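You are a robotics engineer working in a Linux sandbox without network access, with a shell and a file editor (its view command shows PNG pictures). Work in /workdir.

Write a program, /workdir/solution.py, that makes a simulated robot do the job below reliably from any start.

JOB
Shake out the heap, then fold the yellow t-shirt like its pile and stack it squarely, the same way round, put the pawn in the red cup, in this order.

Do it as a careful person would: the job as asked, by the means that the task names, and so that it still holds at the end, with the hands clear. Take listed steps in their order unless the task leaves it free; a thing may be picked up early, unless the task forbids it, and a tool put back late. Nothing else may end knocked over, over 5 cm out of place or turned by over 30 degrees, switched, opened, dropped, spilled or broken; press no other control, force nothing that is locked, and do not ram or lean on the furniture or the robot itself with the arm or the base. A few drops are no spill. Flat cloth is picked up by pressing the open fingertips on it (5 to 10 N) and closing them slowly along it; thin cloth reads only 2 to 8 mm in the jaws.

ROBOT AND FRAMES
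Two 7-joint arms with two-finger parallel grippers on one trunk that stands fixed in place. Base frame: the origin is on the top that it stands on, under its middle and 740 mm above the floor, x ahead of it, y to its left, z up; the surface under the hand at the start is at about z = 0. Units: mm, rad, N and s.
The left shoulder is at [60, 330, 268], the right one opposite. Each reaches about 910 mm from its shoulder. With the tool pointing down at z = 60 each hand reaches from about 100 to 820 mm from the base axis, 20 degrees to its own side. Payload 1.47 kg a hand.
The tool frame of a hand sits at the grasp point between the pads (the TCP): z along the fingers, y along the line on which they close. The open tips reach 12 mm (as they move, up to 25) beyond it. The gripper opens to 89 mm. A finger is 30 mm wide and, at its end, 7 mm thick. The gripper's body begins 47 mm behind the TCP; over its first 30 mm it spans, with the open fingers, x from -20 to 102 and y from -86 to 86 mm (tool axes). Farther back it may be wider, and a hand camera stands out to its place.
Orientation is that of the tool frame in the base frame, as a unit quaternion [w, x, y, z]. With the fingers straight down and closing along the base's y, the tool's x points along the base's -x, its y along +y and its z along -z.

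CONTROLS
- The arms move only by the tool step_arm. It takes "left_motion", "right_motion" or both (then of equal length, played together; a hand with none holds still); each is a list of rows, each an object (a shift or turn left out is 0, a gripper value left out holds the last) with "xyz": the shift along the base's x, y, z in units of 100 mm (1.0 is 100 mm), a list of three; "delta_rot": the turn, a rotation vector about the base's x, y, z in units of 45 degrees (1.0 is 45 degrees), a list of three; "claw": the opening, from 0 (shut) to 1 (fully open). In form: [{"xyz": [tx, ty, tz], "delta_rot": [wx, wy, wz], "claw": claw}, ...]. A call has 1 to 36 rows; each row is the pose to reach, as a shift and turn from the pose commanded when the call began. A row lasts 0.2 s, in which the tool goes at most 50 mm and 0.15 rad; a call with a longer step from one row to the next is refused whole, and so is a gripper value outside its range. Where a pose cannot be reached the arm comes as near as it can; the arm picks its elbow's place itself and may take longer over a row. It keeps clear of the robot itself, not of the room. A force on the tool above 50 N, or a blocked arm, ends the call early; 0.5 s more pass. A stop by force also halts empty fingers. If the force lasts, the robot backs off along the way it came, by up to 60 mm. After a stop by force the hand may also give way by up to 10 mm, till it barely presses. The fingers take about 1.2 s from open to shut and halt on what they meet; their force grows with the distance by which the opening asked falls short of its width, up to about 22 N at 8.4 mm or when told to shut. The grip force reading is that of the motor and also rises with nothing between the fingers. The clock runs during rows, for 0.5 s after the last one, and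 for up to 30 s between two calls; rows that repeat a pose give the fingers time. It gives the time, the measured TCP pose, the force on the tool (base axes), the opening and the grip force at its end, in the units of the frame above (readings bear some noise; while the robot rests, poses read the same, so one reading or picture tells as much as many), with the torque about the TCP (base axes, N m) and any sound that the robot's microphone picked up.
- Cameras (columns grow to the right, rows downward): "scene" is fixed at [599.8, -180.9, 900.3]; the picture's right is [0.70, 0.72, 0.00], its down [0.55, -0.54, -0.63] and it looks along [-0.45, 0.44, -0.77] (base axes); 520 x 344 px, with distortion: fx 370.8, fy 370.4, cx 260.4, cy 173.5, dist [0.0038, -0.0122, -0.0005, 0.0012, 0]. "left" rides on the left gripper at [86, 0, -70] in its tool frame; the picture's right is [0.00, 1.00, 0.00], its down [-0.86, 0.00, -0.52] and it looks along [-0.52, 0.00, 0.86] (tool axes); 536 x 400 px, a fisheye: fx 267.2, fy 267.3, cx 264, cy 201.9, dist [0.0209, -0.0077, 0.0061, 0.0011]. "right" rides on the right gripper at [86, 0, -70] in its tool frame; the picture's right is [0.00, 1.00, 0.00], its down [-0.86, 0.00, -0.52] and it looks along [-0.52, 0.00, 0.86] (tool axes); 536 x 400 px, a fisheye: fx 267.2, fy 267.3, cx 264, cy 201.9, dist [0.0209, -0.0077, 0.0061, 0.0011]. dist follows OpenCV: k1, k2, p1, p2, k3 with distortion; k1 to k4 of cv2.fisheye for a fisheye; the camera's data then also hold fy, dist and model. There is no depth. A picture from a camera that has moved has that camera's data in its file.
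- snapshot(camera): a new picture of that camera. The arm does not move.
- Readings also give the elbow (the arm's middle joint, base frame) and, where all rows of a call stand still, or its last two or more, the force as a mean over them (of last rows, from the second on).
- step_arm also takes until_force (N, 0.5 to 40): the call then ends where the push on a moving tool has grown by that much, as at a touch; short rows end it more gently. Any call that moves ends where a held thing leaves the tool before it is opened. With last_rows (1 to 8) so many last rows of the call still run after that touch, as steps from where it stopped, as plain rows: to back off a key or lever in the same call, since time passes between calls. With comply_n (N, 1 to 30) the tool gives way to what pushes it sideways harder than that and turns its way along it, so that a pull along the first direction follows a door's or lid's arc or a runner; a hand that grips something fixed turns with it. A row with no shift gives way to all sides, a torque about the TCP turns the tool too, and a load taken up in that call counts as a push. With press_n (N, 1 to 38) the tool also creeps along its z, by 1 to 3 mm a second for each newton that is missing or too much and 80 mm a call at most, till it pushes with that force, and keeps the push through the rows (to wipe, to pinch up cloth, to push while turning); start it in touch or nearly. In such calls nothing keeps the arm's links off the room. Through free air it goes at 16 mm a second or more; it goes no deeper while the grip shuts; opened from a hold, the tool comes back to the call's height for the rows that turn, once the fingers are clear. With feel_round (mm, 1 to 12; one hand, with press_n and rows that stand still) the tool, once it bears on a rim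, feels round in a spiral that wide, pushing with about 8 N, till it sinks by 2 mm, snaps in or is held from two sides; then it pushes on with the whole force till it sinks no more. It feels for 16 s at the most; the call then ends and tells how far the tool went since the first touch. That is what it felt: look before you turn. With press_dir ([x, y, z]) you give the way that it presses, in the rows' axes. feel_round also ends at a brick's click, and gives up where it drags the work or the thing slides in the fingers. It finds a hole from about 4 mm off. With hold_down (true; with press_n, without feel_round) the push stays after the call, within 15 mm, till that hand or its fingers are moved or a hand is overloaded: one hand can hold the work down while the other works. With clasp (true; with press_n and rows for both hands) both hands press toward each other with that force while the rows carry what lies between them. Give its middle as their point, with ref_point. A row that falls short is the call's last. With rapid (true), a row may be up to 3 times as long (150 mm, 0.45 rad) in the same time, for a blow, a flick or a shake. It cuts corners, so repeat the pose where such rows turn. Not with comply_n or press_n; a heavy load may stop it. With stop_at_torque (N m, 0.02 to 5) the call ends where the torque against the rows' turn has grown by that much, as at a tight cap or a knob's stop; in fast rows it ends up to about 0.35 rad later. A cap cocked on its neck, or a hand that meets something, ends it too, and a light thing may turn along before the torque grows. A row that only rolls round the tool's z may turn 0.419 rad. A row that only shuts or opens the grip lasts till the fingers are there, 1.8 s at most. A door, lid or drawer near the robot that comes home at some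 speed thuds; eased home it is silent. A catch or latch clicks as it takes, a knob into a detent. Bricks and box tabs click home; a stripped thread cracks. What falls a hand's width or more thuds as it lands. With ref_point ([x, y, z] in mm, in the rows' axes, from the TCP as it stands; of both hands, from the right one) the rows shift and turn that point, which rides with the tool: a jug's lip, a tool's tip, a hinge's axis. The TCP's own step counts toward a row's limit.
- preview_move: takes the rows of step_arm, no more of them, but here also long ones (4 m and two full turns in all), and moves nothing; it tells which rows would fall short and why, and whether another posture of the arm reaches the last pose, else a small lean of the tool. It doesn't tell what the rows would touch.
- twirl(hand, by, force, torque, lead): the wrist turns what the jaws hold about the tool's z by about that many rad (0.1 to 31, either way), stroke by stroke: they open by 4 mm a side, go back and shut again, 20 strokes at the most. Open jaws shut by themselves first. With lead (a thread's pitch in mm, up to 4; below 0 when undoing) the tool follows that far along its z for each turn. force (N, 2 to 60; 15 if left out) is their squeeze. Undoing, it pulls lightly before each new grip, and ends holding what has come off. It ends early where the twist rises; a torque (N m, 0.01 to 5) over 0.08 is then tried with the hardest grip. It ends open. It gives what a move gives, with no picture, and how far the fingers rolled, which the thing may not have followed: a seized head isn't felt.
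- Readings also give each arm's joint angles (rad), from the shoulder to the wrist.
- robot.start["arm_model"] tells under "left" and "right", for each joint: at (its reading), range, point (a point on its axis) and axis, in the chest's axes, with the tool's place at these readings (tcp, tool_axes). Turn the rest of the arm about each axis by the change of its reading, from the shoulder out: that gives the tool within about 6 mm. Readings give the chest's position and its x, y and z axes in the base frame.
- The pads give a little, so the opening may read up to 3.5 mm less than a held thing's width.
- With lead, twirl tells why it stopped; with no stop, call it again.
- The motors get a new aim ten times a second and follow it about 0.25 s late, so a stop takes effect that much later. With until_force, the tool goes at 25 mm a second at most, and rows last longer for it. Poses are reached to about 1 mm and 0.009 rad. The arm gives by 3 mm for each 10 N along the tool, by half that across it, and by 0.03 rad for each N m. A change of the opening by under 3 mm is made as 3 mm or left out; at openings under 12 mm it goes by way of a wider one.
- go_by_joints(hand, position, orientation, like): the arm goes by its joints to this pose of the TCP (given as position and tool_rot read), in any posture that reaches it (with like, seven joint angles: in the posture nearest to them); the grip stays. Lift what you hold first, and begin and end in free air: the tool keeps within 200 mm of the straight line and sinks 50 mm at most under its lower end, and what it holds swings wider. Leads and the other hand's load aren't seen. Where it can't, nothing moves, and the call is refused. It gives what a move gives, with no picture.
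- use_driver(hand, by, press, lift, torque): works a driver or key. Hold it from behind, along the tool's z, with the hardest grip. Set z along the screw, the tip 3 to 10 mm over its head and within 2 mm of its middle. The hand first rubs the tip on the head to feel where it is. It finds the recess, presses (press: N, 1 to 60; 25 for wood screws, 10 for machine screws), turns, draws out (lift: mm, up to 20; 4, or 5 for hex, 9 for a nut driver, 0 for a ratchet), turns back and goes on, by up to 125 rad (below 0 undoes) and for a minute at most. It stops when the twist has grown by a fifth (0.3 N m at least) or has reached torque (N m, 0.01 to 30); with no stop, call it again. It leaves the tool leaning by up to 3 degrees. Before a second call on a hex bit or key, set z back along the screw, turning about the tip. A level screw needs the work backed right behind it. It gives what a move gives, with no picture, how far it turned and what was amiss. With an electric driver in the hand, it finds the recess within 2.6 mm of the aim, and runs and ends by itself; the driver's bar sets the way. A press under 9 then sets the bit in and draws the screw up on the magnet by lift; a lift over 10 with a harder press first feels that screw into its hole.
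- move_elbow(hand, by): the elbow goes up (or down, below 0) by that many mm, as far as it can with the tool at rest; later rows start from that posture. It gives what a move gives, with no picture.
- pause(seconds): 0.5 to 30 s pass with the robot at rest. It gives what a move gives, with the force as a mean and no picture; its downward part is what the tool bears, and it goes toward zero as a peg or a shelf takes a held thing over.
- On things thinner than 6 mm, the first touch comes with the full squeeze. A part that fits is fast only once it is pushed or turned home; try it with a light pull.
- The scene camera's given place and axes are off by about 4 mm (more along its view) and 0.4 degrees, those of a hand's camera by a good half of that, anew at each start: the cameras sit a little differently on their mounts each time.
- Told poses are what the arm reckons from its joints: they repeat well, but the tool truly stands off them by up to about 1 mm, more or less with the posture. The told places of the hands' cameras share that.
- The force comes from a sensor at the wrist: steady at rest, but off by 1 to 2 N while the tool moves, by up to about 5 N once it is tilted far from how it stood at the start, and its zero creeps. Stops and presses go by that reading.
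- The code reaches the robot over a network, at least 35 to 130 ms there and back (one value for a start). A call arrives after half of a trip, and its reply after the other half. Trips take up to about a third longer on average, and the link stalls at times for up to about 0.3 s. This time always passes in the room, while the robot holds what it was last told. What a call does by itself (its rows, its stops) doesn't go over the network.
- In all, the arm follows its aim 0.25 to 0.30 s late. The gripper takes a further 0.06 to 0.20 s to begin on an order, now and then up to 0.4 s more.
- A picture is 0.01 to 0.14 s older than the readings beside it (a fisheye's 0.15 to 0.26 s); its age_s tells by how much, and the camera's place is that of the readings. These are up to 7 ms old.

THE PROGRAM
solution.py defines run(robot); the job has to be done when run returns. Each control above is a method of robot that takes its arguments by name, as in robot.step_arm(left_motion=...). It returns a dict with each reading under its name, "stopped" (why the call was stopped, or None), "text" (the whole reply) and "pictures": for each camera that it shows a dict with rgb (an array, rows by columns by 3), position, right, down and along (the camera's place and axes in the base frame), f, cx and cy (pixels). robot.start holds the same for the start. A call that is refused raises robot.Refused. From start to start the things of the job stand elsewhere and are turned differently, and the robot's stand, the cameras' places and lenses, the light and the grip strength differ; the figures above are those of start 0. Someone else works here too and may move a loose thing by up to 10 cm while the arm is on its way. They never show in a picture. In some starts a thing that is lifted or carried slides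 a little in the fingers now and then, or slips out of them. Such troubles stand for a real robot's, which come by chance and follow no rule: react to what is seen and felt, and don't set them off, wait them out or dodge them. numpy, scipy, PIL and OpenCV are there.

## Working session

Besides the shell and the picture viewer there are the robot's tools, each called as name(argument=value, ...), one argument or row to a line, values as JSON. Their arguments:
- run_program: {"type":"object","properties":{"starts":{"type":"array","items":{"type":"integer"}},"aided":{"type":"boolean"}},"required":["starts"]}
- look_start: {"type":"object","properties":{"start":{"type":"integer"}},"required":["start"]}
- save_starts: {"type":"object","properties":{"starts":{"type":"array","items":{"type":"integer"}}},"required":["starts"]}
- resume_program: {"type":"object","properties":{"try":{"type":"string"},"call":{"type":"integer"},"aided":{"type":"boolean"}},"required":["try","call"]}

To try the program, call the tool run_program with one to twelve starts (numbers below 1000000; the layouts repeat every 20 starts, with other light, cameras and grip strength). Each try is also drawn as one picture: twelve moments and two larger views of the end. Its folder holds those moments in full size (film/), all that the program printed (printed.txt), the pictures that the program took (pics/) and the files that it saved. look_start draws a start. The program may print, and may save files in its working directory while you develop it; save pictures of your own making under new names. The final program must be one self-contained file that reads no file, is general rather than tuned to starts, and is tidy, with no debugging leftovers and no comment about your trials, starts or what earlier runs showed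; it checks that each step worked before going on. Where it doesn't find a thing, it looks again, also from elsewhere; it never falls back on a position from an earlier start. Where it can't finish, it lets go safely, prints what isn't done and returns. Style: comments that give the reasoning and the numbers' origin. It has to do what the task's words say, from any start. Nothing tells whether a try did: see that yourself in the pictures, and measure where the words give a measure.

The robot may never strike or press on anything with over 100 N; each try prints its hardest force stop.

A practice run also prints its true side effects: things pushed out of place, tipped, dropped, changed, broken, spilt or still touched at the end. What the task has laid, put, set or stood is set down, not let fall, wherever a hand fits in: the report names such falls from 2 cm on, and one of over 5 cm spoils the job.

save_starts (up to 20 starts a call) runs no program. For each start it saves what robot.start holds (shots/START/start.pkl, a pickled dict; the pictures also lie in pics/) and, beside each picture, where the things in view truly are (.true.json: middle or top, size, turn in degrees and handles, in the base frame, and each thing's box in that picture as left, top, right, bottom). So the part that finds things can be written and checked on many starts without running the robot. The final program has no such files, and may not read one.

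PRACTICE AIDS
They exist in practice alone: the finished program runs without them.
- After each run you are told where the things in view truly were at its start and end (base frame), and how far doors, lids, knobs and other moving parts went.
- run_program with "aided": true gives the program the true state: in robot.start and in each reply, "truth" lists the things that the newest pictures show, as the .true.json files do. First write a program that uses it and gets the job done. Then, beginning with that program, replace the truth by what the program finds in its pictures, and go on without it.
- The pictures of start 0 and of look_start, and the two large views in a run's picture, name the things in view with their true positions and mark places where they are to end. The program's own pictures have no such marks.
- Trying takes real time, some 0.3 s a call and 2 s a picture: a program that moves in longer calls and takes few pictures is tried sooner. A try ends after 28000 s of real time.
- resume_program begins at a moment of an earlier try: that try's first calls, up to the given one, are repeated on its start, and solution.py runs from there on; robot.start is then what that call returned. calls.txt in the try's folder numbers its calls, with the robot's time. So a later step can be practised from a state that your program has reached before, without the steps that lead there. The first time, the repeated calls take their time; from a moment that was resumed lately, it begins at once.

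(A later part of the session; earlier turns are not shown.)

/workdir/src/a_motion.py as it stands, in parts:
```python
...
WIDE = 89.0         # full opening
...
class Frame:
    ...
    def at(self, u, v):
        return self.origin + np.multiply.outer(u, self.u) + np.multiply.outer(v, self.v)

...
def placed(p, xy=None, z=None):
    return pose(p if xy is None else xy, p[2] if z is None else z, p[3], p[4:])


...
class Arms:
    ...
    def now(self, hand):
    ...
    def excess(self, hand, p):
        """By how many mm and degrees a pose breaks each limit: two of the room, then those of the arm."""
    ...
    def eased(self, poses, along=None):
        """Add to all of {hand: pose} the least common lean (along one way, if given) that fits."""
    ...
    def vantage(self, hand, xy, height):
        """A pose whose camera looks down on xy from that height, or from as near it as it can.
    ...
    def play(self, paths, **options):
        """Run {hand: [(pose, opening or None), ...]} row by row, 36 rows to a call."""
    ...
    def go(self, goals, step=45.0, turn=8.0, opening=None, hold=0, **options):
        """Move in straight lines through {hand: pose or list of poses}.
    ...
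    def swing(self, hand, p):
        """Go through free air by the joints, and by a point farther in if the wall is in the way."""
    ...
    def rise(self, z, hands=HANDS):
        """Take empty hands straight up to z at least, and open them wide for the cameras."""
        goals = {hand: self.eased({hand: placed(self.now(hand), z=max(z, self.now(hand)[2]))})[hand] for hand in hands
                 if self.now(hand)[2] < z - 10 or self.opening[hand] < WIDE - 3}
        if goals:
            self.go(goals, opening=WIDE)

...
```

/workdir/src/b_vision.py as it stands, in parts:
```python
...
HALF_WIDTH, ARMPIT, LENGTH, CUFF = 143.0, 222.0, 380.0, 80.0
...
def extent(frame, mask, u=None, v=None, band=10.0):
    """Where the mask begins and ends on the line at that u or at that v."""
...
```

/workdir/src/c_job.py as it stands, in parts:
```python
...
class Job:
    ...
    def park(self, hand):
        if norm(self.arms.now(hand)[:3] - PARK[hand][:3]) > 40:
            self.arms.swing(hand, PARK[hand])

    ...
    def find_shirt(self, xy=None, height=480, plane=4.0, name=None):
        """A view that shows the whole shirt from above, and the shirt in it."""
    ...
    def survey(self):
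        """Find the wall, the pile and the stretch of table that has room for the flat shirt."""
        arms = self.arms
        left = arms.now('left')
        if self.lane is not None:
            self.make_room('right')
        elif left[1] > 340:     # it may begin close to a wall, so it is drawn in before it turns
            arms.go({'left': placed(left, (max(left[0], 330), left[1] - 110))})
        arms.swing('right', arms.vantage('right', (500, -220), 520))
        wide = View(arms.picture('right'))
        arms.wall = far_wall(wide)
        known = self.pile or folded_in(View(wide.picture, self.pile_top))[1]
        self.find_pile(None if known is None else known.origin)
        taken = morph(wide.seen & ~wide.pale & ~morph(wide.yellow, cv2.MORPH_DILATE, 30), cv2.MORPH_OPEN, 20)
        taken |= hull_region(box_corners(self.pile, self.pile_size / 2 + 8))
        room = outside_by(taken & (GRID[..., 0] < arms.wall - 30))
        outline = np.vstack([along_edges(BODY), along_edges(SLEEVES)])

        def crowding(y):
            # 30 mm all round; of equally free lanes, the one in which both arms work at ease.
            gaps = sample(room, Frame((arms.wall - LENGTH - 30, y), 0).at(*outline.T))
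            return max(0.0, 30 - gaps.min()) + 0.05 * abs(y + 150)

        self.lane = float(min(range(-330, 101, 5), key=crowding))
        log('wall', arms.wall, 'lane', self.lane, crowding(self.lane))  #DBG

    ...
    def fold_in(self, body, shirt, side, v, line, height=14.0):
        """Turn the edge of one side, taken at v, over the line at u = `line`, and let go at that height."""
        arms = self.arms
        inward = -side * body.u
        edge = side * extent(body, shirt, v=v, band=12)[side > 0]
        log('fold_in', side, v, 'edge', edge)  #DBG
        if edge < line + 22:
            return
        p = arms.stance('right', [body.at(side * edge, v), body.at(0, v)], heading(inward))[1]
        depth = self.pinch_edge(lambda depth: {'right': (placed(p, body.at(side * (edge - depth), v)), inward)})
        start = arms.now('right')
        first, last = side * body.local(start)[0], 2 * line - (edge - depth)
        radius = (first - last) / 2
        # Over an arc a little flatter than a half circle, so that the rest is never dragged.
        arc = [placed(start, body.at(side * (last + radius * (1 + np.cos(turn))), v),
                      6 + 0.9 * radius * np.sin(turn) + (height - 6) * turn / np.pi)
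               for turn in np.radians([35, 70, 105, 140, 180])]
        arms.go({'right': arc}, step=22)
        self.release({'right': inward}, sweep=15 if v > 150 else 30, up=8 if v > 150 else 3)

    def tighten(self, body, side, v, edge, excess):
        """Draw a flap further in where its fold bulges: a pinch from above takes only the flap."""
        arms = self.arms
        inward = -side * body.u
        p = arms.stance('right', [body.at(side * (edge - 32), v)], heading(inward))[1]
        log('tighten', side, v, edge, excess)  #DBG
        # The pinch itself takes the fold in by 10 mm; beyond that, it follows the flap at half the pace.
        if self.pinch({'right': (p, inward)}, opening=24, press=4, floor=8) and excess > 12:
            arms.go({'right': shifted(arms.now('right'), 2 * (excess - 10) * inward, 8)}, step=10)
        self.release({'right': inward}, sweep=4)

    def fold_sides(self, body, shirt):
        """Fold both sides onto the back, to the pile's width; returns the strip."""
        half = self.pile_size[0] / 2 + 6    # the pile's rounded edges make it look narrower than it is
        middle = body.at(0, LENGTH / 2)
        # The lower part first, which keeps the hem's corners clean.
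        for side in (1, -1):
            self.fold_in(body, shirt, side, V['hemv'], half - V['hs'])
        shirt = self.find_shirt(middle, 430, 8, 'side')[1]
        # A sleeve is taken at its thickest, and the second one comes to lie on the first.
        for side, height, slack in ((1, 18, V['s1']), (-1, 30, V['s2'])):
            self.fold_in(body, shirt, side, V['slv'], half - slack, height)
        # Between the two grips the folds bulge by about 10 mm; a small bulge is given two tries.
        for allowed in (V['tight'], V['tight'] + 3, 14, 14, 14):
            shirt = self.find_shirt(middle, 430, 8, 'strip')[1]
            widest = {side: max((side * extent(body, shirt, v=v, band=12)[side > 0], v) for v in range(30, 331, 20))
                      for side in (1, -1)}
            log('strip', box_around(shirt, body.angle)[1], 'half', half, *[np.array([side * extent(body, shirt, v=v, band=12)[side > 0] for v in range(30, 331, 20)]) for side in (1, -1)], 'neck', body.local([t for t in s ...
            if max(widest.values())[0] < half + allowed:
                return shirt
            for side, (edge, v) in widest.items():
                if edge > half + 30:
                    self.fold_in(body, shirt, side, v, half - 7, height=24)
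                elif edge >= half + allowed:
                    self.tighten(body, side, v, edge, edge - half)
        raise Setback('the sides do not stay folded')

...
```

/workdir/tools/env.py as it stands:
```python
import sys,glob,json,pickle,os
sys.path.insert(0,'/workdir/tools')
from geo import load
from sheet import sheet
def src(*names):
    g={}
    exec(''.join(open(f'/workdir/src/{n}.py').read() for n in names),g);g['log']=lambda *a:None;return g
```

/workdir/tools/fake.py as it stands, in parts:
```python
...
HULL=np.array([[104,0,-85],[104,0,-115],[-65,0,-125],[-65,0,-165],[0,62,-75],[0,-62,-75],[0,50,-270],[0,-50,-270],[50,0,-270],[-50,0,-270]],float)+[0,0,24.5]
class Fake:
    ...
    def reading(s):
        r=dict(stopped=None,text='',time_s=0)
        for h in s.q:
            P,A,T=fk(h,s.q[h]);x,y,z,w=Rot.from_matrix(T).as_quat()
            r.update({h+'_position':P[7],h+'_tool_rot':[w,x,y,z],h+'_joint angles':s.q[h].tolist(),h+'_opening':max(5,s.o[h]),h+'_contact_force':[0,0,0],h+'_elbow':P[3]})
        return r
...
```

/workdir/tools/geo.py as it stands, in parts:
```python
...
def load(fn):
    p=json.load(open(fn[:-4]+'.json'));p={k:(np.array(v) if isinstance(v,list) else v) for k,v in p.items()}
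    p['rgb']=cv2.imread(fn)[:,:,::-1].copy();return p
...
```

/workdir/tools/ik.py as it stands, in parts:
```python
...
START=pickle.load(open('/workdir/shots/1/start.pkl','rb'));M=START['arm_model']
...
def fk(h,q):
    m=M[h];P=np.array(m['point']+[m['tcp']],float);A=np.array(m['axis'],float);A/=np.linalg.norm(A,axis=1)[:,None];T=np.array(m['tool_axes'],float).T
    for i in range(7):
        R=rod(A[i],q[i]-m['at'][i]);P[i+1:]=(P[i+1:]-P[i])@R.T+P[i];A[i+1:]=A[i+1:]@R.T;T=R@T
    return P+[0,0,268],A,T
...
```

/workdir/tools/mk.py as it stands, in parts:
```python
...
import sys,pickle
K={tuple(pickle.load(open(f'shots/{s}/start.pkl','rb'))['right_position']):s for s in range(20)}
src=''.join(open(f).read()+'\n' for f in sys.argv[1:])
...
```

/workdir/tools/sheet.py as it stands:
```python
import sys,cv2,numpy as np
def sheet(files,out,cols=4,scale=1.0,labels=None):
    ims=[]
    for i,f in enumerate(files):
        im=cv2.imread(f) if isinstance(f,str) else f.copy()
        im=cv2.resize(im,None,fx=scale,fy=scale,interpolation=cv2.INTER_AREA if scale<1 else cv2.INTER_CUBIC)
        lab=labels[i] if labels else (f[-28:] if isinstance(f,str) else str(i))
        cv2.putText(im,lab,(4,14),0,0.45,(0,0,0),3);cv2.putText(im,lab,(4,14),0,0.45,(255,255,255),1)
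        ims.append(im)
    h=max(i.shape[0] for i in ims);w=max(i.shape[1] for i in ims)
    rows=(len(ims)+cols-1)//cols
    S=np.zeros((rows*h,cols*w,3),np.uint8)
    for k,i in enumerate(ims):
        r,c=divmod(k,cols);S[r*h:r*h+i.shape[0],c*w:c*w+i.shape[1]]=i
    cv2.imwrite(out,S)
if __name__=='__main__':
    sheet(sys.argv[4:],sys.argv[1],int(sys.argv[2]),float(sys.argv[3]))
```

```bash
cd /workdir; cat > /tmp/sp.py <<'E'
import sys;sys.path.insert(0,'/workdir/tools')
from env import *
import numpy as np
g=src('a_motion','b_vision')
class R: pass
for s in sorted(map(int,os.listdir('/workdir/shots')),key=lambda s:(s%20,s)):
    r=R();r.start=pickle.load(open(f'/workdir/shots/{s}/start.pkl','rb'));a=g['Arms'](r)
    print(s,*[f"{a.now(h)[:4].round().astype(int).tolist()} {np.round(r.start[h+'_joint angles'],1).tolist()}" for h in('left','right')],np.round(r.start['left_elbow']).astype(int).tolist(),round(a.excess('left',a.now('left'))[1]))
E
python3 /tmp/sp.py | sed 's/, / /g'; head -5 runs/024_start3/log.txt | cut -c1-200
```

```text
0 [66 624 317 180] [-1.4 -0.6 -0.1 2.3 -0.0 1.5 1.6] [390 40 293 180] [0.8 0.1 0.1 1.7 -0.0 1.4 -2.3] [40 201 536] 2
20 [65 624 351 180] [-1.4 -0.6 -0.1 2.2 -0.0 1.6 1.6] [463 2 340 180] [0.5 0.2 0.2 1.4 -0.0 1.5 -2.4] [38 208 539] 2
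40 [67 625 347 180] [-1.4 -0.6 -0.1 2.2 -0.0 1.6 1.6] [462 30 326 180] [0.6 0.2 0.2 1.4 -0.0 1.5 -2.4] [38 207 538] 2
1 [383 261 350 -180] [0.3 -0.5 -0.1 2.1 -0.0 1.6 -2.9] [379 -95 286 180] [0.8 -0.3 -0.1 2.1 -0.0 1.3 -2.5] [-25 362 552] 45
21 [416 202 263 -180] [0.5 -0.3 -0.1 2.2 -0.0 1.3 -2.8] [449 -113 251 180] [0.6 -0.1 -0.0 2.0 -0.0 1.2 -2.6] [19 358 562] 50
41 [386 254 309 -180] [0.3 -0.5 -0.1 2.2 -0.0 1.4 -2.9] [378 -100 268 180] [0.8 -0.3 -0.2 2.2 -0.1 1.3 -2.5] [-25 364 551] 52
2 [415 205 287 -180] [0.4 -0.3 -0.1 2.2 -0.0 1.3 -2.8] [357 -163 327 180] [1.1 -0.5 -0.4 2.1 -0.2 1.5 -2.4] [16 356 561] 52
22 [432 168 253 -180] [0.7 -0.3 -0.2 2.2 -0.1 1.2 -2.7] [437 -154 247 180] [1.5 -0.3 -0.9 2.1 -0.3 1.3 -2.5] [50 355 564] 36
42 [402 229 281 -180] [0.4 -0.4 -0.1 2.2 -0.0 1.3 -2.8] [434 -160 264 180] [1.4 -0.4 -0.9 2.1 -0.3 1.3 -2.5] [-3 365 557] 56
3 [416 448 352 180] [-0.7 -0.4 0.3 2.0 0.1 1.5 2.7] [462 -27 320 180] [0.5 0.1 0.2 1.6 -0.0 1.4 -2.5] [26 287 561] 25
23 [378 378 322 180] [-1.8 -1.2 0.8 2.1 0.8 2.0 2.1] [463 12 249 180] [0.5 0.2 0.2 1.7 -0.0 1.3 -2.4] [148 83 409] 25
43 [375 391 336 180] [-1.6 -1.0 0.8 2.1 0.7 1.8 2.2] [462 -23 324 180] [0.5 0.1 0.2 1.6 -0.0 1.5 -2.5] [107 104 456] 34
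63 [457 367 294 180] [-1.1 -0.4 0.8 2.1 0.3 1.4 2.8] [390 -41 287 180] [0.6 -0.1 0.1 2.0 0.0 1.3 -2.4] [52 234 550] 20
83 [419 391 327 180] [-1.0 -0.5 0.6 2.1 0.3 1.5 2.7] [462 -26 331 180] [0.4 0.1 0.2 1.6 -0.0 1.5 -2.5] [29 227 546] 37
4 [433 314 254 -180] [0.7 -0.4 -0.6 2.2 -0.2 1.3 -2.9] [460 -49 326 180] [0.5 0.0 0.1 1.6 -0.0 1.5 -2.5] [17 408 552] -8
24 [374 272 320 -180] [0.7 -0.6 -0.4 2.2 -0.2 1.5 -2.8] [390 -30 293 180] [0.7 -0.1 0.1 1.9 0.0 1.3 -2.4] [-23 419 540] 44
44 [403 392 291 180] [-0.6 -0.5 0.3 2.2 0.1 1.4 2.8] [463 -12 244 180] [0.5 0.1 0.2 1.8 -0.0 1.2 -2.4] [-5 267 552] 37
5 [407 222 254 -180] [0.4 -0.4 -0.1 2.3 -0.0 1.3 -2.8] [424 -184 277 180] [1.4 -0.5 -0.8 2.1 -0.4 1.4 -2.4] [4 359 559] 54
45 [337 200 333 -180] [0.3 -0.6 0.1 2.2 0.1 1.5 -2.8] [419 -196 271 180] [1.4 -0.5 -0.8 2.2 -0.4 1.4 -2.4] [-54 356 542] 124
6 [66 624 286 180] [-1.5 -0.6 -0.0 2.4 -0.0 1.4 1.6] [462 24 333 180] [0.6 0.2 0.2 1.4 -0.0 1.5 -2.4] [49 197 534] 2
26 [66 624 335 180] [-1.4 -0.6 -0.1 2.2 -0.1 1.5 1.6] [390 34 255 180] [0.8 0.0 0.1 1.8 -0.0 1.3 -2.3] [37 205 537] 2
46 [66 624 264 180] [-1.5 -0.6 -0.0 2.4 -0.0 1.4 1.6] [455 85 265 180] [0.8 0.3 0.1 1.4 -0.0 1.4 -2.3] [48 197 534] 2
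7 [415 206 273 -180] [0.4 -0.3 -0.1 2.2 -0.0 1.3 -2.8] [433 -162 247 180] [1.4 -0.4 -0.9 2.1 -0.3 1.3 -2.4] [16 356 561] 51
47 [412 211 242 -180] [0.5 -0.4 -0.1 2.3 -0.0 1.2 -2.8] [475 -119 260 180] [0.4 -0.0 0.1 1.9 0.0 1.3 -2.7] [15 359 561] 51
8 [392 246 315 -180] [0.3 -0.5 -0.1 2.2 -0.0 1.4 -2.9] [384 -76 351 180] [0.7 -0.2 -0.0 1.8 -0.0 1.5 -2.5] [-17 361 554] 53
9 [442 419 333 180] [-1.0 -0.4 0.7 2.0 0.2 1.5 2.7] [462 -34 330 180] [0.4 0.1 0.2 1.6 -0.0 1.5 -2.5] [53 254 556] 35
29 [460 427 270 180] [-1.1 -0.3 0.7 2.1 0.2 1.3 2.7] [318 -36 347 180] [0.8 -0.3 0.1 1.9 0.0 1.5 -2.3] [64 267 559] 34
10 [389 251 343 -180] [0.3 -0.5 -0.1 2.1 -0.0 1.5 -2.9] [376 -109 313 180] [1.0 -0.3 -0.3 2.0 -0.1 1.4 -2.4] [-18 362 553] 50
11 [399 234 285 -180] [0.4 -0.4 -0.1 2.2 -0.0 1.3 -2.8] [367 -137 328 180] [1.0 -0.4 -0.4 2.1 -0.2 1.5 -2.4] [-7 365 556] 56
12 [406 222 302 -180] [0.4 -0.4 -0.1 2.1 -0.0 1.4 -2.8] [366 -140 317 180] [1.0 -0.4 -0.4 2.1 -0.2 1.4 -2.4] [3 363 558] 55
13 [352 170 327 -180] [0.4 -0.5 0.1 2.1 0.0 1.5 -2.7] [373 -119 274 180] [0.9 -0.4 -0.3 2.2 -0.1 1.3 -2.5] [-24 364 552] 110
14 [388 252 320 -180] [0.4 -0.5 -0.1 2.2 -0.0 1.5 -2.9] [442 -138 243 180] [1.1 -0.2 -0.6 2.1 -0.1 1.2 -2.6] [-21 366 552] 52
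15 [419 197 255 -180] [0.4 -0.3 -0.1 2.2 -0.0 1.2 -2.8] [362 -149 318 180] [1.0 -0.5 -0.4 2.1 -0.2 1.5 -2.4] [23 352 563] 48
16 [67 624 351 180] [-1.4 -0.6 -0.1 2.2 -0.0 1.6 1.6] [319 34 342 180] [0.8 -0.1 0.1 1.8 0.0 1.5 -2.2] [39 208 539] 2
36 [66 624 300 180] [-1.5 -0.6 -0.0 2.3 -0.0 1.5 1.6] [457 76 248 180] [0.7 0.3 0.1 1.5 -0.0 1.3 -2.3] [46 199 535] 2
56 [66 624 274 180] [-1.5 -0.6 -0.0 2.4 -0.0 1.4 1.6] [389 47 319 180] [0.8 0.1 0.1 1.6 -0.0 1.4 -2.3] [47 197 534] 2
17 [393 244 254 -180] [0.4 -0.5 -0.1 2.3 -0.0 1.3 -2.8] [374 -115 278 180] [0.9 -0.3 -0.3 2.2 -0.1 1.3 -2.4] [-16 363 554] 54
57 [393 245 307 -180] [0.4 -0.5 -0.1 2.2 -0.0 1.4 -2.9] [433 -164 277 180] [1.4 -0.4 -0.9 2.1 -0.3 1.3 -2.4] [-16 364 554] 54
18 [346 182 346 -180] [0.4 -0.5 0.0 2.1 0.0 1.5 -2.7] [429 -172 275 180] [1.4 -0.4 -0.9 2.1 -0.3 1.4 -2.4] [-30 370 549] 114
19 [441 139 248 -180] [0.7 -0.2 -0.2 2.1 -0.0 1.2 -2.6] [405 -223 297 180] [1.4 -0.6 -0.8 2.1 -0.4 1.5 -2.4] [68 339 565] 20
START 3 {'limit': 330, 'redo': 0, 'hemv': 60, 'slv': 275, 's1': 7, 's2': 2, 'short': 18}
[1] t=1.4 r=2 survey L[415, 338, 352, 180, 0, 0] F[0, 0, 0] o=89.0 q=[-0.6, -0.4, 0.4, 2.0, 0.2, 1.6, 2.9]  
[2] t=5.4 r=6 swing R[440, -221, 408, 0, 14, 0] F[0, 0, 0] o=89.0 q=[0.2, -0.4, 0.1, 2.0, -0.0, 1.4, 0.3]  
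[3] snap right survey {'own_corners': [[468, -169, 2], [381, -150, 2], [291, -124, 6], [407, -279, 1]], 'neck': [273, -224, 8], 'top_z': 121, 'lies_open': 0.22}
[4] t=10.1 r=14 swing L[570, 335, 470, 0, 30, 0] F[0, 0, 0] o=89.0 q=[-0.1, -0.3, 0.0, 1.8, 0.0, 1.1, -0.0]  
```

```bash
cd /workdir; cat tools/ik.py; cat > /tmp/sp2.py <<'E'
import sys;sys.path.insert(0,'/workdir/tools')
from fake import *;from env import *
import fake
g=src('a_motion','b_vision','v3','c_job');g['Arms'].note=lambda *a:None;g['Arms'].check_room=lambda *a:None
class F2(Fake):
    def rec(s,h,err=0):
        Fake.rec(s,h,err);P,A,T=fk(h,s.q[h])
        if h=='left': s.hy=max(s.hy,(P[7]+fake.HULL@T.T)[:,1].max(),P[5][1]+55,P[6][1]+50)
        else: s.rz=min(s.rz,P[7][2])
for s in sorted(map(int,os.listdir('/workdir/shots')),key=lambda s:(s%20,s)):
    st=pickle.load(open(f'/workdir/shots/{s}/start.pkl','rb'));out=[]
    for dy in (0,60,110):
        f=F2();f.q={h:np.array(st[h+'_joint angles']) for h in f.q};f.start={**START,**f.reading()};j=g['Job'](f);a=j.arms;f.hy=0;f.rz=999
        left=a.now('left')
        if left[1]<=340 and dy: continue
        if dy: a.go({'left':g['placed'](left,(max(left[0],330),left[1]-dy))})
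        a.swing('right',a.vantage('right',(500,-220),520));rf=f.m['far']
        a.wall=728 if s%20 in(0,3,4,6,9,16) else 678;f.m['far']=0
        j.park('left');out.append(f"dy{dy}: hand {f.hy:.0f} arm {f.m['left']:.0f} far {f.m['far']-a.wall:.0f} q7 {f.m['q7']:.1f}")
    print(s,left[:2].round(),f'Rfar {rf-a.wall:.0f}',' | '.join(out))
E
python3 /tmp/sp2.py
```

```text
import pickle,numpy as np
from scipy.spatial.transform import Rotation as Rot
START=pickle.load(open('/workdir/shots/1/start.pkl','rb'));M=START['arm_model']
def rod(a,t):
    K=np.array([[0,-a[2],a[1]],[a[2],0,-a[0]],[-a[1],a[0],0]]);return np.eye(3)+np.sin(t)*K+(1-np.cos(t))*K@K
def fk(h,q):
    m=M[h];P=np.array(m['point']+[m['tcp']],float);A=np.array(m['axis'],float);A/=np.linalg.norm(A,axis=1)[:,None];T=np.array(m['tool_axes'],float).T
    for i in range(7):
        R=rod(A[i],q[i]-m['at'][i]);P[i+1:]=(P[i+1:]-P[i])@R.T+P[i];A[i+1:]=A[i+1:]@R.T;T=R@T
    return P+[0,0,268],A,T
def ik(h,q,pos,R,free=range(7),n=40):
    q=np.array(q,float);free=list(free)
    for _ in range(n):
        P,A,T=fk(h,q);e=np.r_[(pos-P[7])/300,Rot.from_matrix(R@T.T).as_rotvec()]
        if np.linalg.norm(e)<1e-3: break
        J=np.vstack([np.cross(A,P[7]-P[:7]).T/300,A.T])[:,free]
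        d=J.T@np.linalg.solve(J@J.T+1e-4*np.eye(6),e);q[free]+=d*min(1,0.3/np.abs(d).max())
    return q,np.linalg.norm(e),P
0 [ 66. 624.] Rfar -208 dy0: hand 724 arm 445 far -110 q7 2.0 | dy60: hand 677 arm 445 far -110 q7 2.2 | dy110: hand 670 arm 445 far -110 q7 2.3
20 [ 66. 624.] Rfar -204 dy0: hand 723 arm 445 far -110 q7 2.1 | dy60: hand 677 arm 445 far -110 q7 2.2 | dy110: hand 670 arm 445 far -110 q7 2.3
40 [ 67. 624.] Rfar -203 dy0: hand 723 arm 445 far -110 q7 2.0 | dy60: hand 676 arm 445 far -110 q7 2.2 | dy110: hand 670 arm 445 far -110 q7 2.3
1 [383. 261.] Rfar -inf dy0: hand 397 arm 491 far -60 q7 2.5
21 [416. 203.] Rfar -inf dy0: hand 397 arm 497 far -60 q7 2.4
41 [387. 254.] Rfar -inf dy0: hand 397 arm 494 far -60 q7 2.5
2 [415. 204.] Rfar -inf dy0: hand 397 arm 496 far -60 q7 2.4
22 [431. 168.] Rfar -inf dy0: hand 397 arm 501 far -60 q7 2.3
42 [402. 229.] Rfar -inf dy0: hand 397 arm 499 far -60 q7 2.5
3 [415. 449.] Rfar -205 dy0: hand 512 arm 445 far -110 q7 2.4 | dy60: hand 481 arm 445 far -110 q7 2.8 | dy110: hand 474 arm 445 far -110 q7 2.9
23 [379. 378.] Rfar -202 dy0: hand 470 arm 445 far -110 q7 2.1 | dy60: hand 451 arm 445 far -110 q7 2.2 | dy110: hand 436 arm 445 far -110 q7 2.3
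43 [375. 390.] Rfar -205 dy0: hand 482 arm 445 far -110 q7 2.1 | dy60: hand 453 arm 445 far -110 q7 2.3 | dy110: hand 436 arm 445 far -110 q7 2.4
63 [457. 367.] Rfar -206 dy0: hand 452 arm 445 far -110 q7 2.4 | dy60: hand 419 arm 445 far -110 q7 2.9 | dy110: hand 397 arm 445 far -110 q7 3.0
83 [419. 392.] Rfar -206 dy0: hand 473 arm 445 far -110 q7 2.4 | dy60: hand 440 arm 445 far -110 q7 2.8 | dy110: hand 417 arm 445 far -110 q7 2.9
4 [433. 314.] Rfar -inf dy0: hand 397 arm 526 far -110 q7 2.5
24 [374. 273.] Rfar -inf dy0: hand 397 arm 543 far -110 q7 2.4
44 [403. 392.] Rfar -203 dy0: hand 473 arm 445 far -110 q7 2.5 | dy60: hand 437 arm 445 far -110 q7 2.9 | dy110: hand 418 arm 445 far -110 q7 3.0
5 [407. 222.] Rfar -inf dy0: hand 397 arm 495 far -60 q7 2.5
45 [337. 200.] Rfar -inf dy0: hand 397 arm 495 far -60 q7 2.4
6 [ 66. 624.] Rfar -203 dy0: hand 725 arm 445 far -110 q7 2.1 | dy60: hand 677 arm 445 far -110 q7 2.2 | dy110: hand 670 arm 445 far -110 q7 2.2
26 [ 65. 624.] Rfar -208 dy0: hand 723 arm 445 far -110 q7 2.0 | dy60: hand 677 arm 445 far -110 q7 2.2 | dy110: hand 670 arm 445 far -110 q7 2.3
46 [ 66. 624.] Rfar -199 dy0: hand 727 arm 445 far -110 q7 2.0 | dy60: hand 677 arm 445 far -110 q7 2.2 | dy110: hand 670 arm 445 far -110 q7 2.2
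7 [415. 206.] Rfar -inf dy0: hand 397 arm 495 far -60 q7 2.4
47 [412. 211.] Rfar -inf dy0: hand 397 arm 497 far -60 q7 2.4
8 [392. 245.] Rfar -inf dy0: hand 397 arm 492 far -60 q7 2.5
9 [443. 419.] Rfar -206 dy0: hand 488 arm 445 far -110 q7 2.4 | dy60: hand 453 arm 445 far -110 q7 2.8 | dy110: hand 444 arm 445 far -110 q7 2.9
29 [460. 427.] Rfar -204 dy0: hand 488 arm 445 far -110 q7 2.4 | dy60: hand 459 arm 445 far -110 q7 2.8 | dy110: hand 452 arm 445 far -110 q7 2.9
10 [389. 251.] Rfar -inf dy0: hand 397 arm 493 far -60 q7 2.5
11 [399. 234.] Rfar -inf dy0: hand 397 arm 499 far -60 q7 2.5
12 [406. 222.] Rfar -inf dy0: hand 397 arm 499 far -60 q7 2.5
13 [352. 170.] Rfar -inf dy0: hand 397 arm 507 far -60 q7 2.3
14 [388. 252.] Rfar -inf dy0: hand 397 arm 496 far -60 q7 2.5
15 [419. 197.] Rfar -inf dy0: hand 397 arm 492 far -60 q7 2.4
16 [ 67. 624.] Rfar -208 dy0: hand 723 arm 445 far -110 q7 1.9 | dy60: hand 676 arm 445 far -110 q7 2.2 | dy110: hand 670 arm 445 far -110 q7 2.3
36 [ 66. 623.] Rfar -199 dy0: hand 724 arm 445 far -110 q7 2.0 | dy60: hand 677 arm 445 far -110 q7 2.2 | dy110: hand 669 arm 445 far -110 q7 2.2
56 [ 66. 623.] Rfar -208 dy0: hand 726 arm 445 far -110 q7 2.0 | dy60: hand 677 arm 445 far -110 q7 2.2 | dy110: hand 670 arm 445 far -110 q7 2.2
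17 [393. 244.] Rfar -inf dy0: hand 397 arm 495 far -60 q7 2.5
57 [392. 245.] Rfar -inf dy0: hand 397 arm 495 far -60 q7 2.5
18 [346. 182.] Rfar -inf dy0: hand 397 arm 510 far -60 q7 2.3
19 [441. 139.] Rfar -inf dy0: hand 397 arm 491 far -60 q7 2.3
```

```bash
cd /workdir; python3 - <<'E'
def rep(a,b):
    global s
    assert s.count(a)==1,(a,s.count(a)); s=s.replace(a,b)
s=open('src/a_motion.py').read()
rep("""        goals = {hand: self.eased({hand: placed(self.now(hand), z=max(z, self.now(hand)[2]))})[hand] for hand in hands
                 if self.now(hand)[2] < z - 10 or self.opening[hand] < WIDE - 3}
""","""        goals = {hand: self.now(hand) for hand in hands if self.opening[hand] < WIDE - 3}
        for hand in hands:
            if self.now(hand)[2] < z - 10:
                goals.update(self.eased({hand: placed(self.now(hand), z=z)}))
""")
open('src/a_motion.py','w').write(s)
s=open('src/c_job.py').read()
rep("""            arms.go({'left': placed(left, (max(left[0], 330), left[1] - 110))})
""","""            drawn_in = placed(left, (max(left[0], 330), left[1] - 80))
            arms.play({'left': [(p, None) for p in np.linspace(left, drawn_in, 8)[1:]]})
""")
rep("sweep=15 if v > 150 else 30, up=8 if v > 150 else 3)","sweep=15 if v > ARMPIT else 30, up=8 if v > ARMPIT else 3)")
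a=s.index("        # The lower part first, which keeps"); b=s.index("        # A sleeve is taken at its thickest")
s=s[:a]+'''        for v, slack in V['plan']:
            for side in (1, -1):
                if slack == 'pull':
                    edge = side * extent(body, shirt, v=v, band=12)[side > 0]
                    self.tighten(body, side, v, edge, edge - half + 8, 24)
                else:
                    self.fold_in(body, shirt, side, v, half - slack)
            shirt = self.find_shirt(middle, 430, 8, 'side')[1]
'''+s[b:]
rep("def tighten(self, body, side, v, edge, excess):","def tighten(self, body, side, v, edge, excess, inset=32):")
rep("body.at(side * (edge - 32), v)","body.at(side * (edge - inset), v)")
open('src/c_job.py','w').write(s)
E
cat > src/v3.py <<'E'
V=dict(limit=200,redo=0,slv=285,s1=5,s2=1,short=22,tight=14)
B=dict(plan=[(165,3),(40,0)]);F=dict(plan=[(45,0),(185,3)],slv=290);C=dict(plan=[(135,3),(30,0)],slv=280);E=dict(plan=[(50,0),(145,'pull')],slv=275);G=dict(plan=[(100,5),(25,0)],slv=265)
VARIANTS={2:B,5:B,9:B,4:F,7:F,11:F,14:C,12:C,15:E,17:E,19:G,3:G}
E
sed -i 's/for s in range(20)}/for s in range(20)}/' tools/mk.py
python3 tools/mk.py src/a_motion.py src/b_vision.py src/v3.py src/c_job.py; python3 -c "import ast;ast.parse(open('solution.py').read())"
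```

```text
(no output)
```

run_program(
  starts=[2,5,9,4,7,11,14,12,15,17,19,3],
  aided=true,
)

```text
start 2: the program ran to its end; ended at 292 s after 157 calls; force stops 0; side effects: none; picture: runs/028_start2/film.png
truly, at the start (base frame, mm): yellow t-shirt middle [321.0, -243.0, 35.0], its own corners (two of the hem, then the upper outer ends) [[222.0, -261.0, 2.0], [309.0, -280.0, 2.0], [399.0, -306.0, 6.0], [283.0, -151.0, 1.0]], the middle of its top edge [417.0, -206.0, 8.0], 23% lying open; pawn middle [201.0, 314.0, 23.0], turned -117.0 degrees; red cup middle [409.0, 218.0, 29.0], turned -91.0 degrees; folded yellow t-shirt middle [230.0, 102.0, 30.0], turned -100.0 degrees; folded yellow t-shirt middle [222.0, 96.0, 10.0], turned -103.0 degrees
truly, at the end (base frame, mm): yellow t-shirt middle [512.0, -146.0, 15.0], its own corners (two of the hem, then the upper outer ends) [[391.0, -142.0, 10.0], [529.0, -235.0, 22.0], [587.0, -179.0, 1.0], [448.0, -93.0, 1.0]], the middle of its top edge [456.0, -249.0, 2.0], 30% lying open; pawn middle [407.0, 222.0, 27.0], turned 168.0 degrees; red cup middle [409.0, 218.0, 29.0], turned -91.0 degrees; folded yellow t-shirt middle [230.0, 102.0, 30.0], turned -100.0 degrees; folded yellow t-shirt middle [222.0, 96.0, 10.0], turned -103.0 degrees
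Not done: the yellow t-shirt is not neatly stacked on its pile (the fold is not neat).

start 5: the program ran to its end; ended at 288 s after 154 calls; force stops 0; side effects: none; picture: runs/028_start5/film.png
truly, at the start (base frame, mm): yellow t-shirt middle [319.0, -237.0, 35.0], its own corners (two of the hem, then the upper outer ends) [[418.0, -219.0, 2.0], [331.0, -200.0, 2.0], [241.0, -174.0, 6.0], [357.0, -329.0, 1.0]], the middle of its top edge [223.0, -274.0, 8.0], 22% lying open; pawn middle [157.0, 268.0, 23.0], turned -67.0 degrees; red cup middle [321.0, 273.0, 29.0], turned -110.0 degrees; folded yellow t-shirt middle [274.0, 69.0, 30.0], turned -75.0 degrees; folded yellow t-shirt middle [270.0, 64.0, 10.0], turned -78.0 degrees
truly, at the end (base frame, mm): yellow t-shirt middle [518.0, -154.0, 14.0], its own corners (two of the hem, then the upper outer ends) [[406.0, -184.0, 6.0], [504.0, -264.0, 7.0], [594.0, -193.0, 17.0], [461.0, -100.0, 9.0]], the middle of its top edge [465.0, -248.0, 2.0], 32% lying open; pawn middle [318.0, 283.0, 27.0], turned -103.0 degrees; red cup middle [322.0, 273.0, 29.0], turned -110.0 degrees; folded yellow t-shirt middle [274.0, 69.0, 30.0], turned -75.0 degrees; folded yellow t-shirt middle [270.0, 64.0, 10.0], turned -78.0 degrees
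Not done: the yellow t-shirt is not neatly stacked on its pile (the fold is not neat).

start 9: the program ran to its end; ended at 283 s after 149 calls; force stops 0; side effects: none; picture: runs/028_start9/film.png
truly, at the start (base frame, mm): yellow t-shirt middle [371.0, -193.0, 35.0], its own corners (two of the hem, then the upper outer ends) [[272.0, -211.0, 2.0], [359.0, -230.0, 2.0], [449.0, -256.0, 6.0], [333.0, -101.0, 1.0]], the middle of its top edge [467.0, -156.0, 8.0], 23% lying open; pawn middle [186.0, 430.0, 23.0], turned -53.0 degrees; red cup middle [319.0, 421.0, 29.0], turned -99.0 degrees; folded yellow t-shirt middle [308.0, 105.0, 30.0], turned -103.0 degrees; folded yellow t-shirt middle [298.0, 99.0, 10.0], turned -106.0 degrees
truly, at the end (base frame, mm): yellow t-shirt middle [571.0, -142.0, 15.0], its own corners (two of the hem, then the upper outer ends) [[471.0, -193.0, 10.0], [588.0, -237.0, 15.0], [634.0, -200.0, 26.0], [497.0, -91.0, 9.0]], the middle of its top edge [524.0, -238.0, 2.0], 28% lying open; pawn middle [319.0, 432.0, 27.0], turned -114.0 degrees; red cup middle [318.0, 420.0, 29.0], turned -99.0 degrees; folded yellow t-shirt middle [308.0, 105.0, 30.0], turned -103.0 degrees; folded yellow t-shirt middle [298.0, 99.0, 10.0], turned -106.0 degrees
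Not done: the yellow t-shirt is not neatly stacked on its pile (the arms cannot get there).

start 4: the program ran to its end; ended at 324 s after 169 calls; force stops 0; side effects: none; picture: runs/028_start4/film.png
truly, at the start (base frame, mm): yellow t-shirt middle [371.0, -193.0, 35.0], its own corners (two of the hem, then the upper outer ends) [[272.0, -211.0, 2.0], [359.0, -230.0, 2.0], [449.0, -256.0, 6.0], [333.0, -101.0, 1.0]], the middle of its top edge [467.0, -156.0, 8.0], 23% lying open; pawn middle [201.0, 392.0, 23.0], turned -56.0 degrees; red cup middle [322.0, 367.0, 29.0], turned -107.0 degrees; folded yellow t-shirt middle [428.0, 140.0, 30.0], turned -105.0 degrees; folded yellow t-shirt middle [418.0, 134.0, 10.0], turned -108.0 degrees
truly, at the end (base frame, mm): yellow t-shirt middle [414.0, 150.0, 56.0], its own corners (two of the hem, then the upper outer ends) [[532.0, 170.0, 61.0], [385.0, 258.0, 25.0], [390.0, 132.0, 47.0], [408.0, 269.0, 38.0]], the middle of its top edge [518.0, 99.0, 48.0], 32% lying open; pawn middle [323.0, 372.0, 27.0], turned -115.0 degrees; red cup middle [322.0, 367.0, 29.0], turned -107.0 degrees; folded yellow t-shirt middle [428.0, 140.0, 30.0], turned -105.0 degrees; folded yellow t-shirt middle [418.0, 134.0, 10.0], turned -108.0 degrees
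Not done: the yellow t-shirt is not neatly stacked on its pile (the shirt sticks out over the pile).

start 7: the program ran to its end; ended at 323 s after 179 calls; force stops 0; side effects: none; picture: runs/028_start7/film.png
truly, at the start (base frame, mm): yellow t-shirt middle [319.0, -237.0, 35.0], its own corners (two of the hem, then the upper outer ends) [[418.0, -219.0, 2.0], [331.0, -200.0, 2.0], [241.0, -174.0, 6.0], [357.0, -329.0, 1.0]], the middle of its top edge [223.0, -274.0, 8.0], 22% lying open; pawn middle [175.0, 244.0, 23.0], turned -78.0 degrees; red cup middle [272.0, 350.0, 29.0], turned -122.0 degrees; folded yellow t-shirt middle [345.0, 107.0, 30.0], turned -78.0 degrees; folded yellow t-shirt middle [340.0, 103.0, 10.0], turned -80.0 degrees
truly, at the end (base frame, mm): yellow t-shirt middle [512.0, -145.0, 15.0], its own corners (two of the hem, then the upper outer ends) [[434.0, -192.0, 10.0], [514.0, -246.0, 13.0], [601.0, -215.0, 1.0], [456.0, -84.0, 11.0]], the middle of its top edge [452.0, -232.0, 2.0], 29% lying open; pawn middle [271.0, 354.0, 27.0], turned -108.0 degrees; red cup middle [272.0, 350.0, 29.0], turned -122.0 degrees; folded yellow t-shirt middle [345.0, 107.0, 30.0], turned -78.0 degrees; folded yellow t-shirt middle [340.0, 103.0, 10.0], turned -80.0 degrees
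Not done: the yellow t-shirt is not neatly stacked on its pile (the fold is not neat).

start 11: the program ran to its end; ended at 267 s after 147 calls; force stops 0; side effects: none; picture: runs/028_start11/film.png
truly, at the start (base frame, mm): yellow t-shirt middle [321.0, -243.0, 35.0], its own corners (two of the hem, then the upper outer ends) [[222.0, -261.0, 2.0], [309.0, -280.0, 2.0], [399.0, -306.0, 6.0], [283.0, -151.0, 1.0]], the middle of its top edge [417.0, -206.0, 8.0], 23% lying open; pawn middle [194.0, 232.0, 23.0], turned -128.0 degrees; red cup middle [344.0, 313.0, 29.0], turned -59.0 degrees; folded yellow t-shirt middle [316.0, 35.0, 30.0], turned -76.0 degrees; folded yellow t-shirt middle [312.0, 30.0, 10.0], turned -79.0 degrees
truly, at the end (base frame, mm): yellow t-shirt middle [538.0, -252.0, 16.0], its own corners (two of the hem, then the upper outer ends) [[631.0, -295.0, 9.0], [631.0, -192.0, 17.0], [560.0, -158.0, 2.0], [510.0, -332.0, 16.0]], the middle of its top edge [645.0, -246.0, 2.0], 30% lying open; pawn middle [345.0, 311.0, 27.0], turned -144.0 degrees; red cup middle [344.0, 313.0, 29.0], turned -59.0 degrees; folded yellow t-shirt middle [316.0, 35.0, 30.0], turned -76.0 degrees; folded yellow t-shirt middle [312.0, 30.0, 10.0], turned -79.0 degrees
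Not done: the yellow t-shirt is not neatly stacked on its pile (the fold is not neat).

start 14: the program ran to its end; ended at 247 s after 132 calls; force stops 0; side effects: none; picture: runs/028_start14/film.png
truly, at the start (base frame, mm): yellow t-shirt middle [321.0, -243.0, 35.0], its own corners (two of the hem, then the upper outer ends) [[222.0, -261.0, 2.0], [309.0, -280.0, 2.0], [399.0, -306.0, 6.0], [283.0, -151.0, 1.0]], the middle of its top edge [417.0, -206.0, 8.0], 23% lying open; pawn middle [154.0, 262.0, 23.0], turned -61.0 degrees; red cup middle [336.0, 358.0, 29.0], turned -69.0 degrees; folded yellow t-shirt middle [321.0, 35.0, 30.0], turned -70.0 degrees; folded yellow t-shirt middle [317.0, 31.0, 10.0], turned -73.0 degrees
truly, at the end (base frame, mm): yellow t-shirt middle [539.0, -253.0, 16.0], its own corners (two of the hem, then the upper outer ends) [[639.0, -343.0, 14.0], [581.0, -158.0, 27.0], [540.0, -181.0, 20.0], [561.0, -335.0, 23.0]], the middle of its top edge [641.0, -246.0, 2.0], 30% lying open; pawn middle [329.0, 368.0, 27.0], turned -90.0 degrees; red cup middle [337.0, 359.0, 29.0], turned -68.0 degrees; folded yellow t-shirt middle [321.0, 35.0, 30.0], turned -70.0 degrees; folded yellow t-shirt middle [317.0, 31.0, 10.0], turned -73.0 degrees
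Not done: the yellow t-shirt is not neatly stacked on its pile (the fold is not neat).

start 12: the program ran to its end; ended at 361 s after 187 calls; force stops 0; side effects: none; picture: runs/028_start12/film.png
truly, at the start (base frame, mm): yellow t-shirt middle [319.0, -237.0, 35.0], its own corners (two of the hem, then the upper outer ends) [[418.0, -219.0, 2.0], [331.0, -200.0, 2.0], [241.0, -174.0, 6.0], [357.0, -329.0, 1.0]], the middle of its top edge [223.0, -274.0, 8.0], 22% lying open; pawn middle [220.0, 234.0, 23.0], turned -55.0 degrees; red cup middle [367.0, 291.0, 29.0], turned -116.0 degrees; folded yellow t-shirt middle [254.0, 98.0, 30.0], turned -82.0 degrees; folded yellow t-shirt middle [249.0, 93.0, 10.0], turned -85.0 degrees
truly, at the end (base frame, mm): yellow t-shirt middle [242.0, 87.0, 58.0], its own corners (two of the hem, then the upper outer ends) [[283.0, 195.0, 46.0], [345.0, 38.0, 51.0], [211.0, 89.0, 57.0], [215.0, 153.0, 45.0]], the middle of its top edge [343.0, 106.0, 52.0], 27% lying open; pawn middle [364.0, 288.0, 27.0], turned -85.0 degrees; red cup middle [367.0, 291.0, 29.0], turned -116.0 degrees; folded yellow t-shirt middle [254.0, 98.0, 30.0], turned -82.0 degrees; folded yellow t-shirt middle [249.0, 93.0, 10.0], turned -85.0 degrees
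Not done: the yellow t-shirt is not neatly stacked on its pile (the shirt sticks out over the pile).

start 15: the program ran to its end; ended at 300 s after 161 calls; force stops 0; side effects: none; picture: runs/028_start15/film.png
truly, at the start (base frame, mm): yellow t-shirt middle [321.0, -243.0, 35.0], its own corners (two of the hem, then the upper outer ends) [[222.0, -261.0, 2.0], [309.0, -280.0, 2.0], [399.0, -306.0, 6.0], [283.0, -151.0, 1.0]], the middle of its top edge [417.0, -206.0, 8.0], 23% lying open; pawn middle [294.0, 263.0, 23.0], turned -55.0 degrees; red cup middle [340.0, 356.0, 29.0], turned -99.0 degrees; folded yellow t-shirt middle [296.0, 102.0, 30.0], turned -87.0 degrees; folded yellow t-shirt middle [291.0, 95.0, 10.0], turned -90.0 degrees
truly, at the end (base frame, mm): yellow t-shirt middle [290.0, 106.0, 54.0], its own corners (two of the hem, then the upper outer ends) [[389.0, 137.0, 52.0], [392.0, 50.0, 56.0], [284.0, 43.0, 63.0], [297.0, 194.0, 43.0]], the middle of its top edge [381.0, 97.0, 60.0], 30% lying open; pawn middle [342.0, 360.0, 27.0], turned -55.0 degrees; red cup middle [340.0, 356.0, 29.0], turned -99.0 degrees; folded yellow t-shirt middle [296.0, 102.0, 30.0], turned -87.0 degrees; folded yellow t-shirt middle [291.0, 95.0, 10.0], turned -90.0 degrees
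Not done: the yellow t-shirt is not neatly stacked on its pile (the shirt sticks out over the pile).

start 17: the program ran to its end; ended at 378 s after 197 calls; force stops 0; side effects: none; picture: runs/028_start17/film.png
truly, at the start (base frame, mm): yellow t-shirt middle [319.0, -237.0, 35.0], its own corners (two of the hem, then the upper outer ends) [[418.0, -219.0, 2.0], [331.0, -200.0, 2.0], [241.0, -174.0, 6.0], [357.0, -329.0, 1.0]], the middle of its top edge [223.0, -274.0, 8.0], 22% lying open; pawn middle [184.0, 282.0, 23.0], turned -122.0 degrees; red cup middle [357.0, 314.0, 29.0], turned -74.0 degrees; folded yellow t-shirt middle [376.0, 67.0, 30.0], turned -63.0 degrees; folded yellow t-shirt middle [373.0, 60.0, 10.0], turned -66.0 degrees
truly, at the end (base frame, mm): yellow t-shirt middle [428.0, -213.0, 13.0], its own corners (two of the hem, then the upper outer ends) [[298.0, -71.0, 19.0], [563.0, -94.0, 19.0], [592.0, -260.0, 1.0], [261.0, -250.0, 1.0]], the middle of its top edge [435.0, -274.0, 2.0], 56% lying open; pawn middle [356.0, 313.0, 27.0], turned -151.0 degrees; red cup middle [359.0, 310.0, 29.0], turned -73.0 degrees; folded yellow t-shirt middle [377.0, 68.0, 30.0], turned -63.0 degrees; folded yellow t-shirt middle [374.0, 60.0, 10.0], turned -66.0 degrees
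Not done: the yellow t-shirt is not neatly stacked on its pile (time).

start 19: the program ran to its end; ended at 276 s after 143 calls; force stops 0; side effects: none; picture: runs/028_start19/film.png
truly, at the start (base frame, mm): yellow t-shirt middle [321.0, -243.0, 35.0], its own corners (two of the hem, then the upper outer ends) [[222.0, -261.0, 2.0], [309.0, -280.0, 2.0], [399.0, -306.0, 6.0], [283.0, -151.0, 1.0]], the middle of its top edge [417.0, -206.0, 8.0], 23% lying open; pawn middle [171.0, 217.0, 23.0], turned -120.0 degrees; red cup middle [288.0, 240.0, 29.0], turned -97.0 degrees; folded yellow t-shirt middle [330.0, -2.0, 30.0], turned -109.0 degrees; folded yellow t-shirt middle [318.0, -8.0, 10.0], turned -112.0 degrees
truly, at the end (base frame, mm): yellow t-shirt middle [316.0, 15.0, 62.0], its own corners (two of the hem, then the upper outer ends) [[422.0, -8.0, 55.0], [306.0, 89.0, 42.0], [284.0, 12.0, 45.0], [319.0, 54.0, 78.0]], the middle of its top edge [401.0, -54.0, 43.0], 27% lying open; pawn middle [287.0, 239.0, 27.0], turned -134.0 degrees; red cup middle [288.0, 240.0, 29.0], turned -97.0 degrees; folded yellow t-shirt middle [330.0, -2.0, 30.0], turned -109.0 degrees; folded yellow t-shirt middle [318.0, -8.0, 10.0], turned -112.0 degrees

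start 3: the program ran to its end; ended at 317 s after 167 calls; force stops 0; side effects: none; picture: runs/028_start3/film.png
truly, at the start (base frame, mm): yellow t-shirt middle [369.0, -187.0, 35.0], its own corners (two of the hem, then the upper outer ends) [[468.0, -169.0, 2.0], [381.0, -150.0, 2.0], [291.0, -124.0, 6.0], [407.0, -279.0, 1.0]], the middle of its top edge [273.0, -224.0, 8.0], 22% lying open; pawn middle [210.0, 421.0, 23.0], turned -114.0 degrees; red cup middle [336.0, 450.0, 29.0], turned -84.0 degrees; folded yellow t-shirt middle [402.0, 108.0, 30.0], turned -81.0 degrees; folded yellow t-shirt middle [397.0, 104.0, 10.0], turned -84.0 degrees
truly, at the end (base frame, mm): yellow t-shirt middle [391.0, 110.0, 58.0], its own corners (two of the hem, then the upper outer ends) [[475.0, 147.0, 62.0], [485.0, 31.0, 44.0], [382.0, 51.0, 53.0], [353.0, 183.0, 48.0]], the middle of its top edge [485.0, 133.0, 67.0], 27% lying open; pawn middle [329.0, 454.0, 27.0], turned -129.0 degrees; red cup middle [336.0, 450.0, 29.0], turned -84.0 degrees; folded green shorts middle [296.0, -537.0, 23.0], turned -89.0 degrees; folded green shorts middle [283.0, -547.0, 7.0], turned -91.0 degrees; folded yellow t-shirt middle [402.0, 108.0, 30.0], turned -81.0 degrees; folded yellow t-shirt middle [397.0, 104.0, 10.0], turned -84.0 degrees
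```

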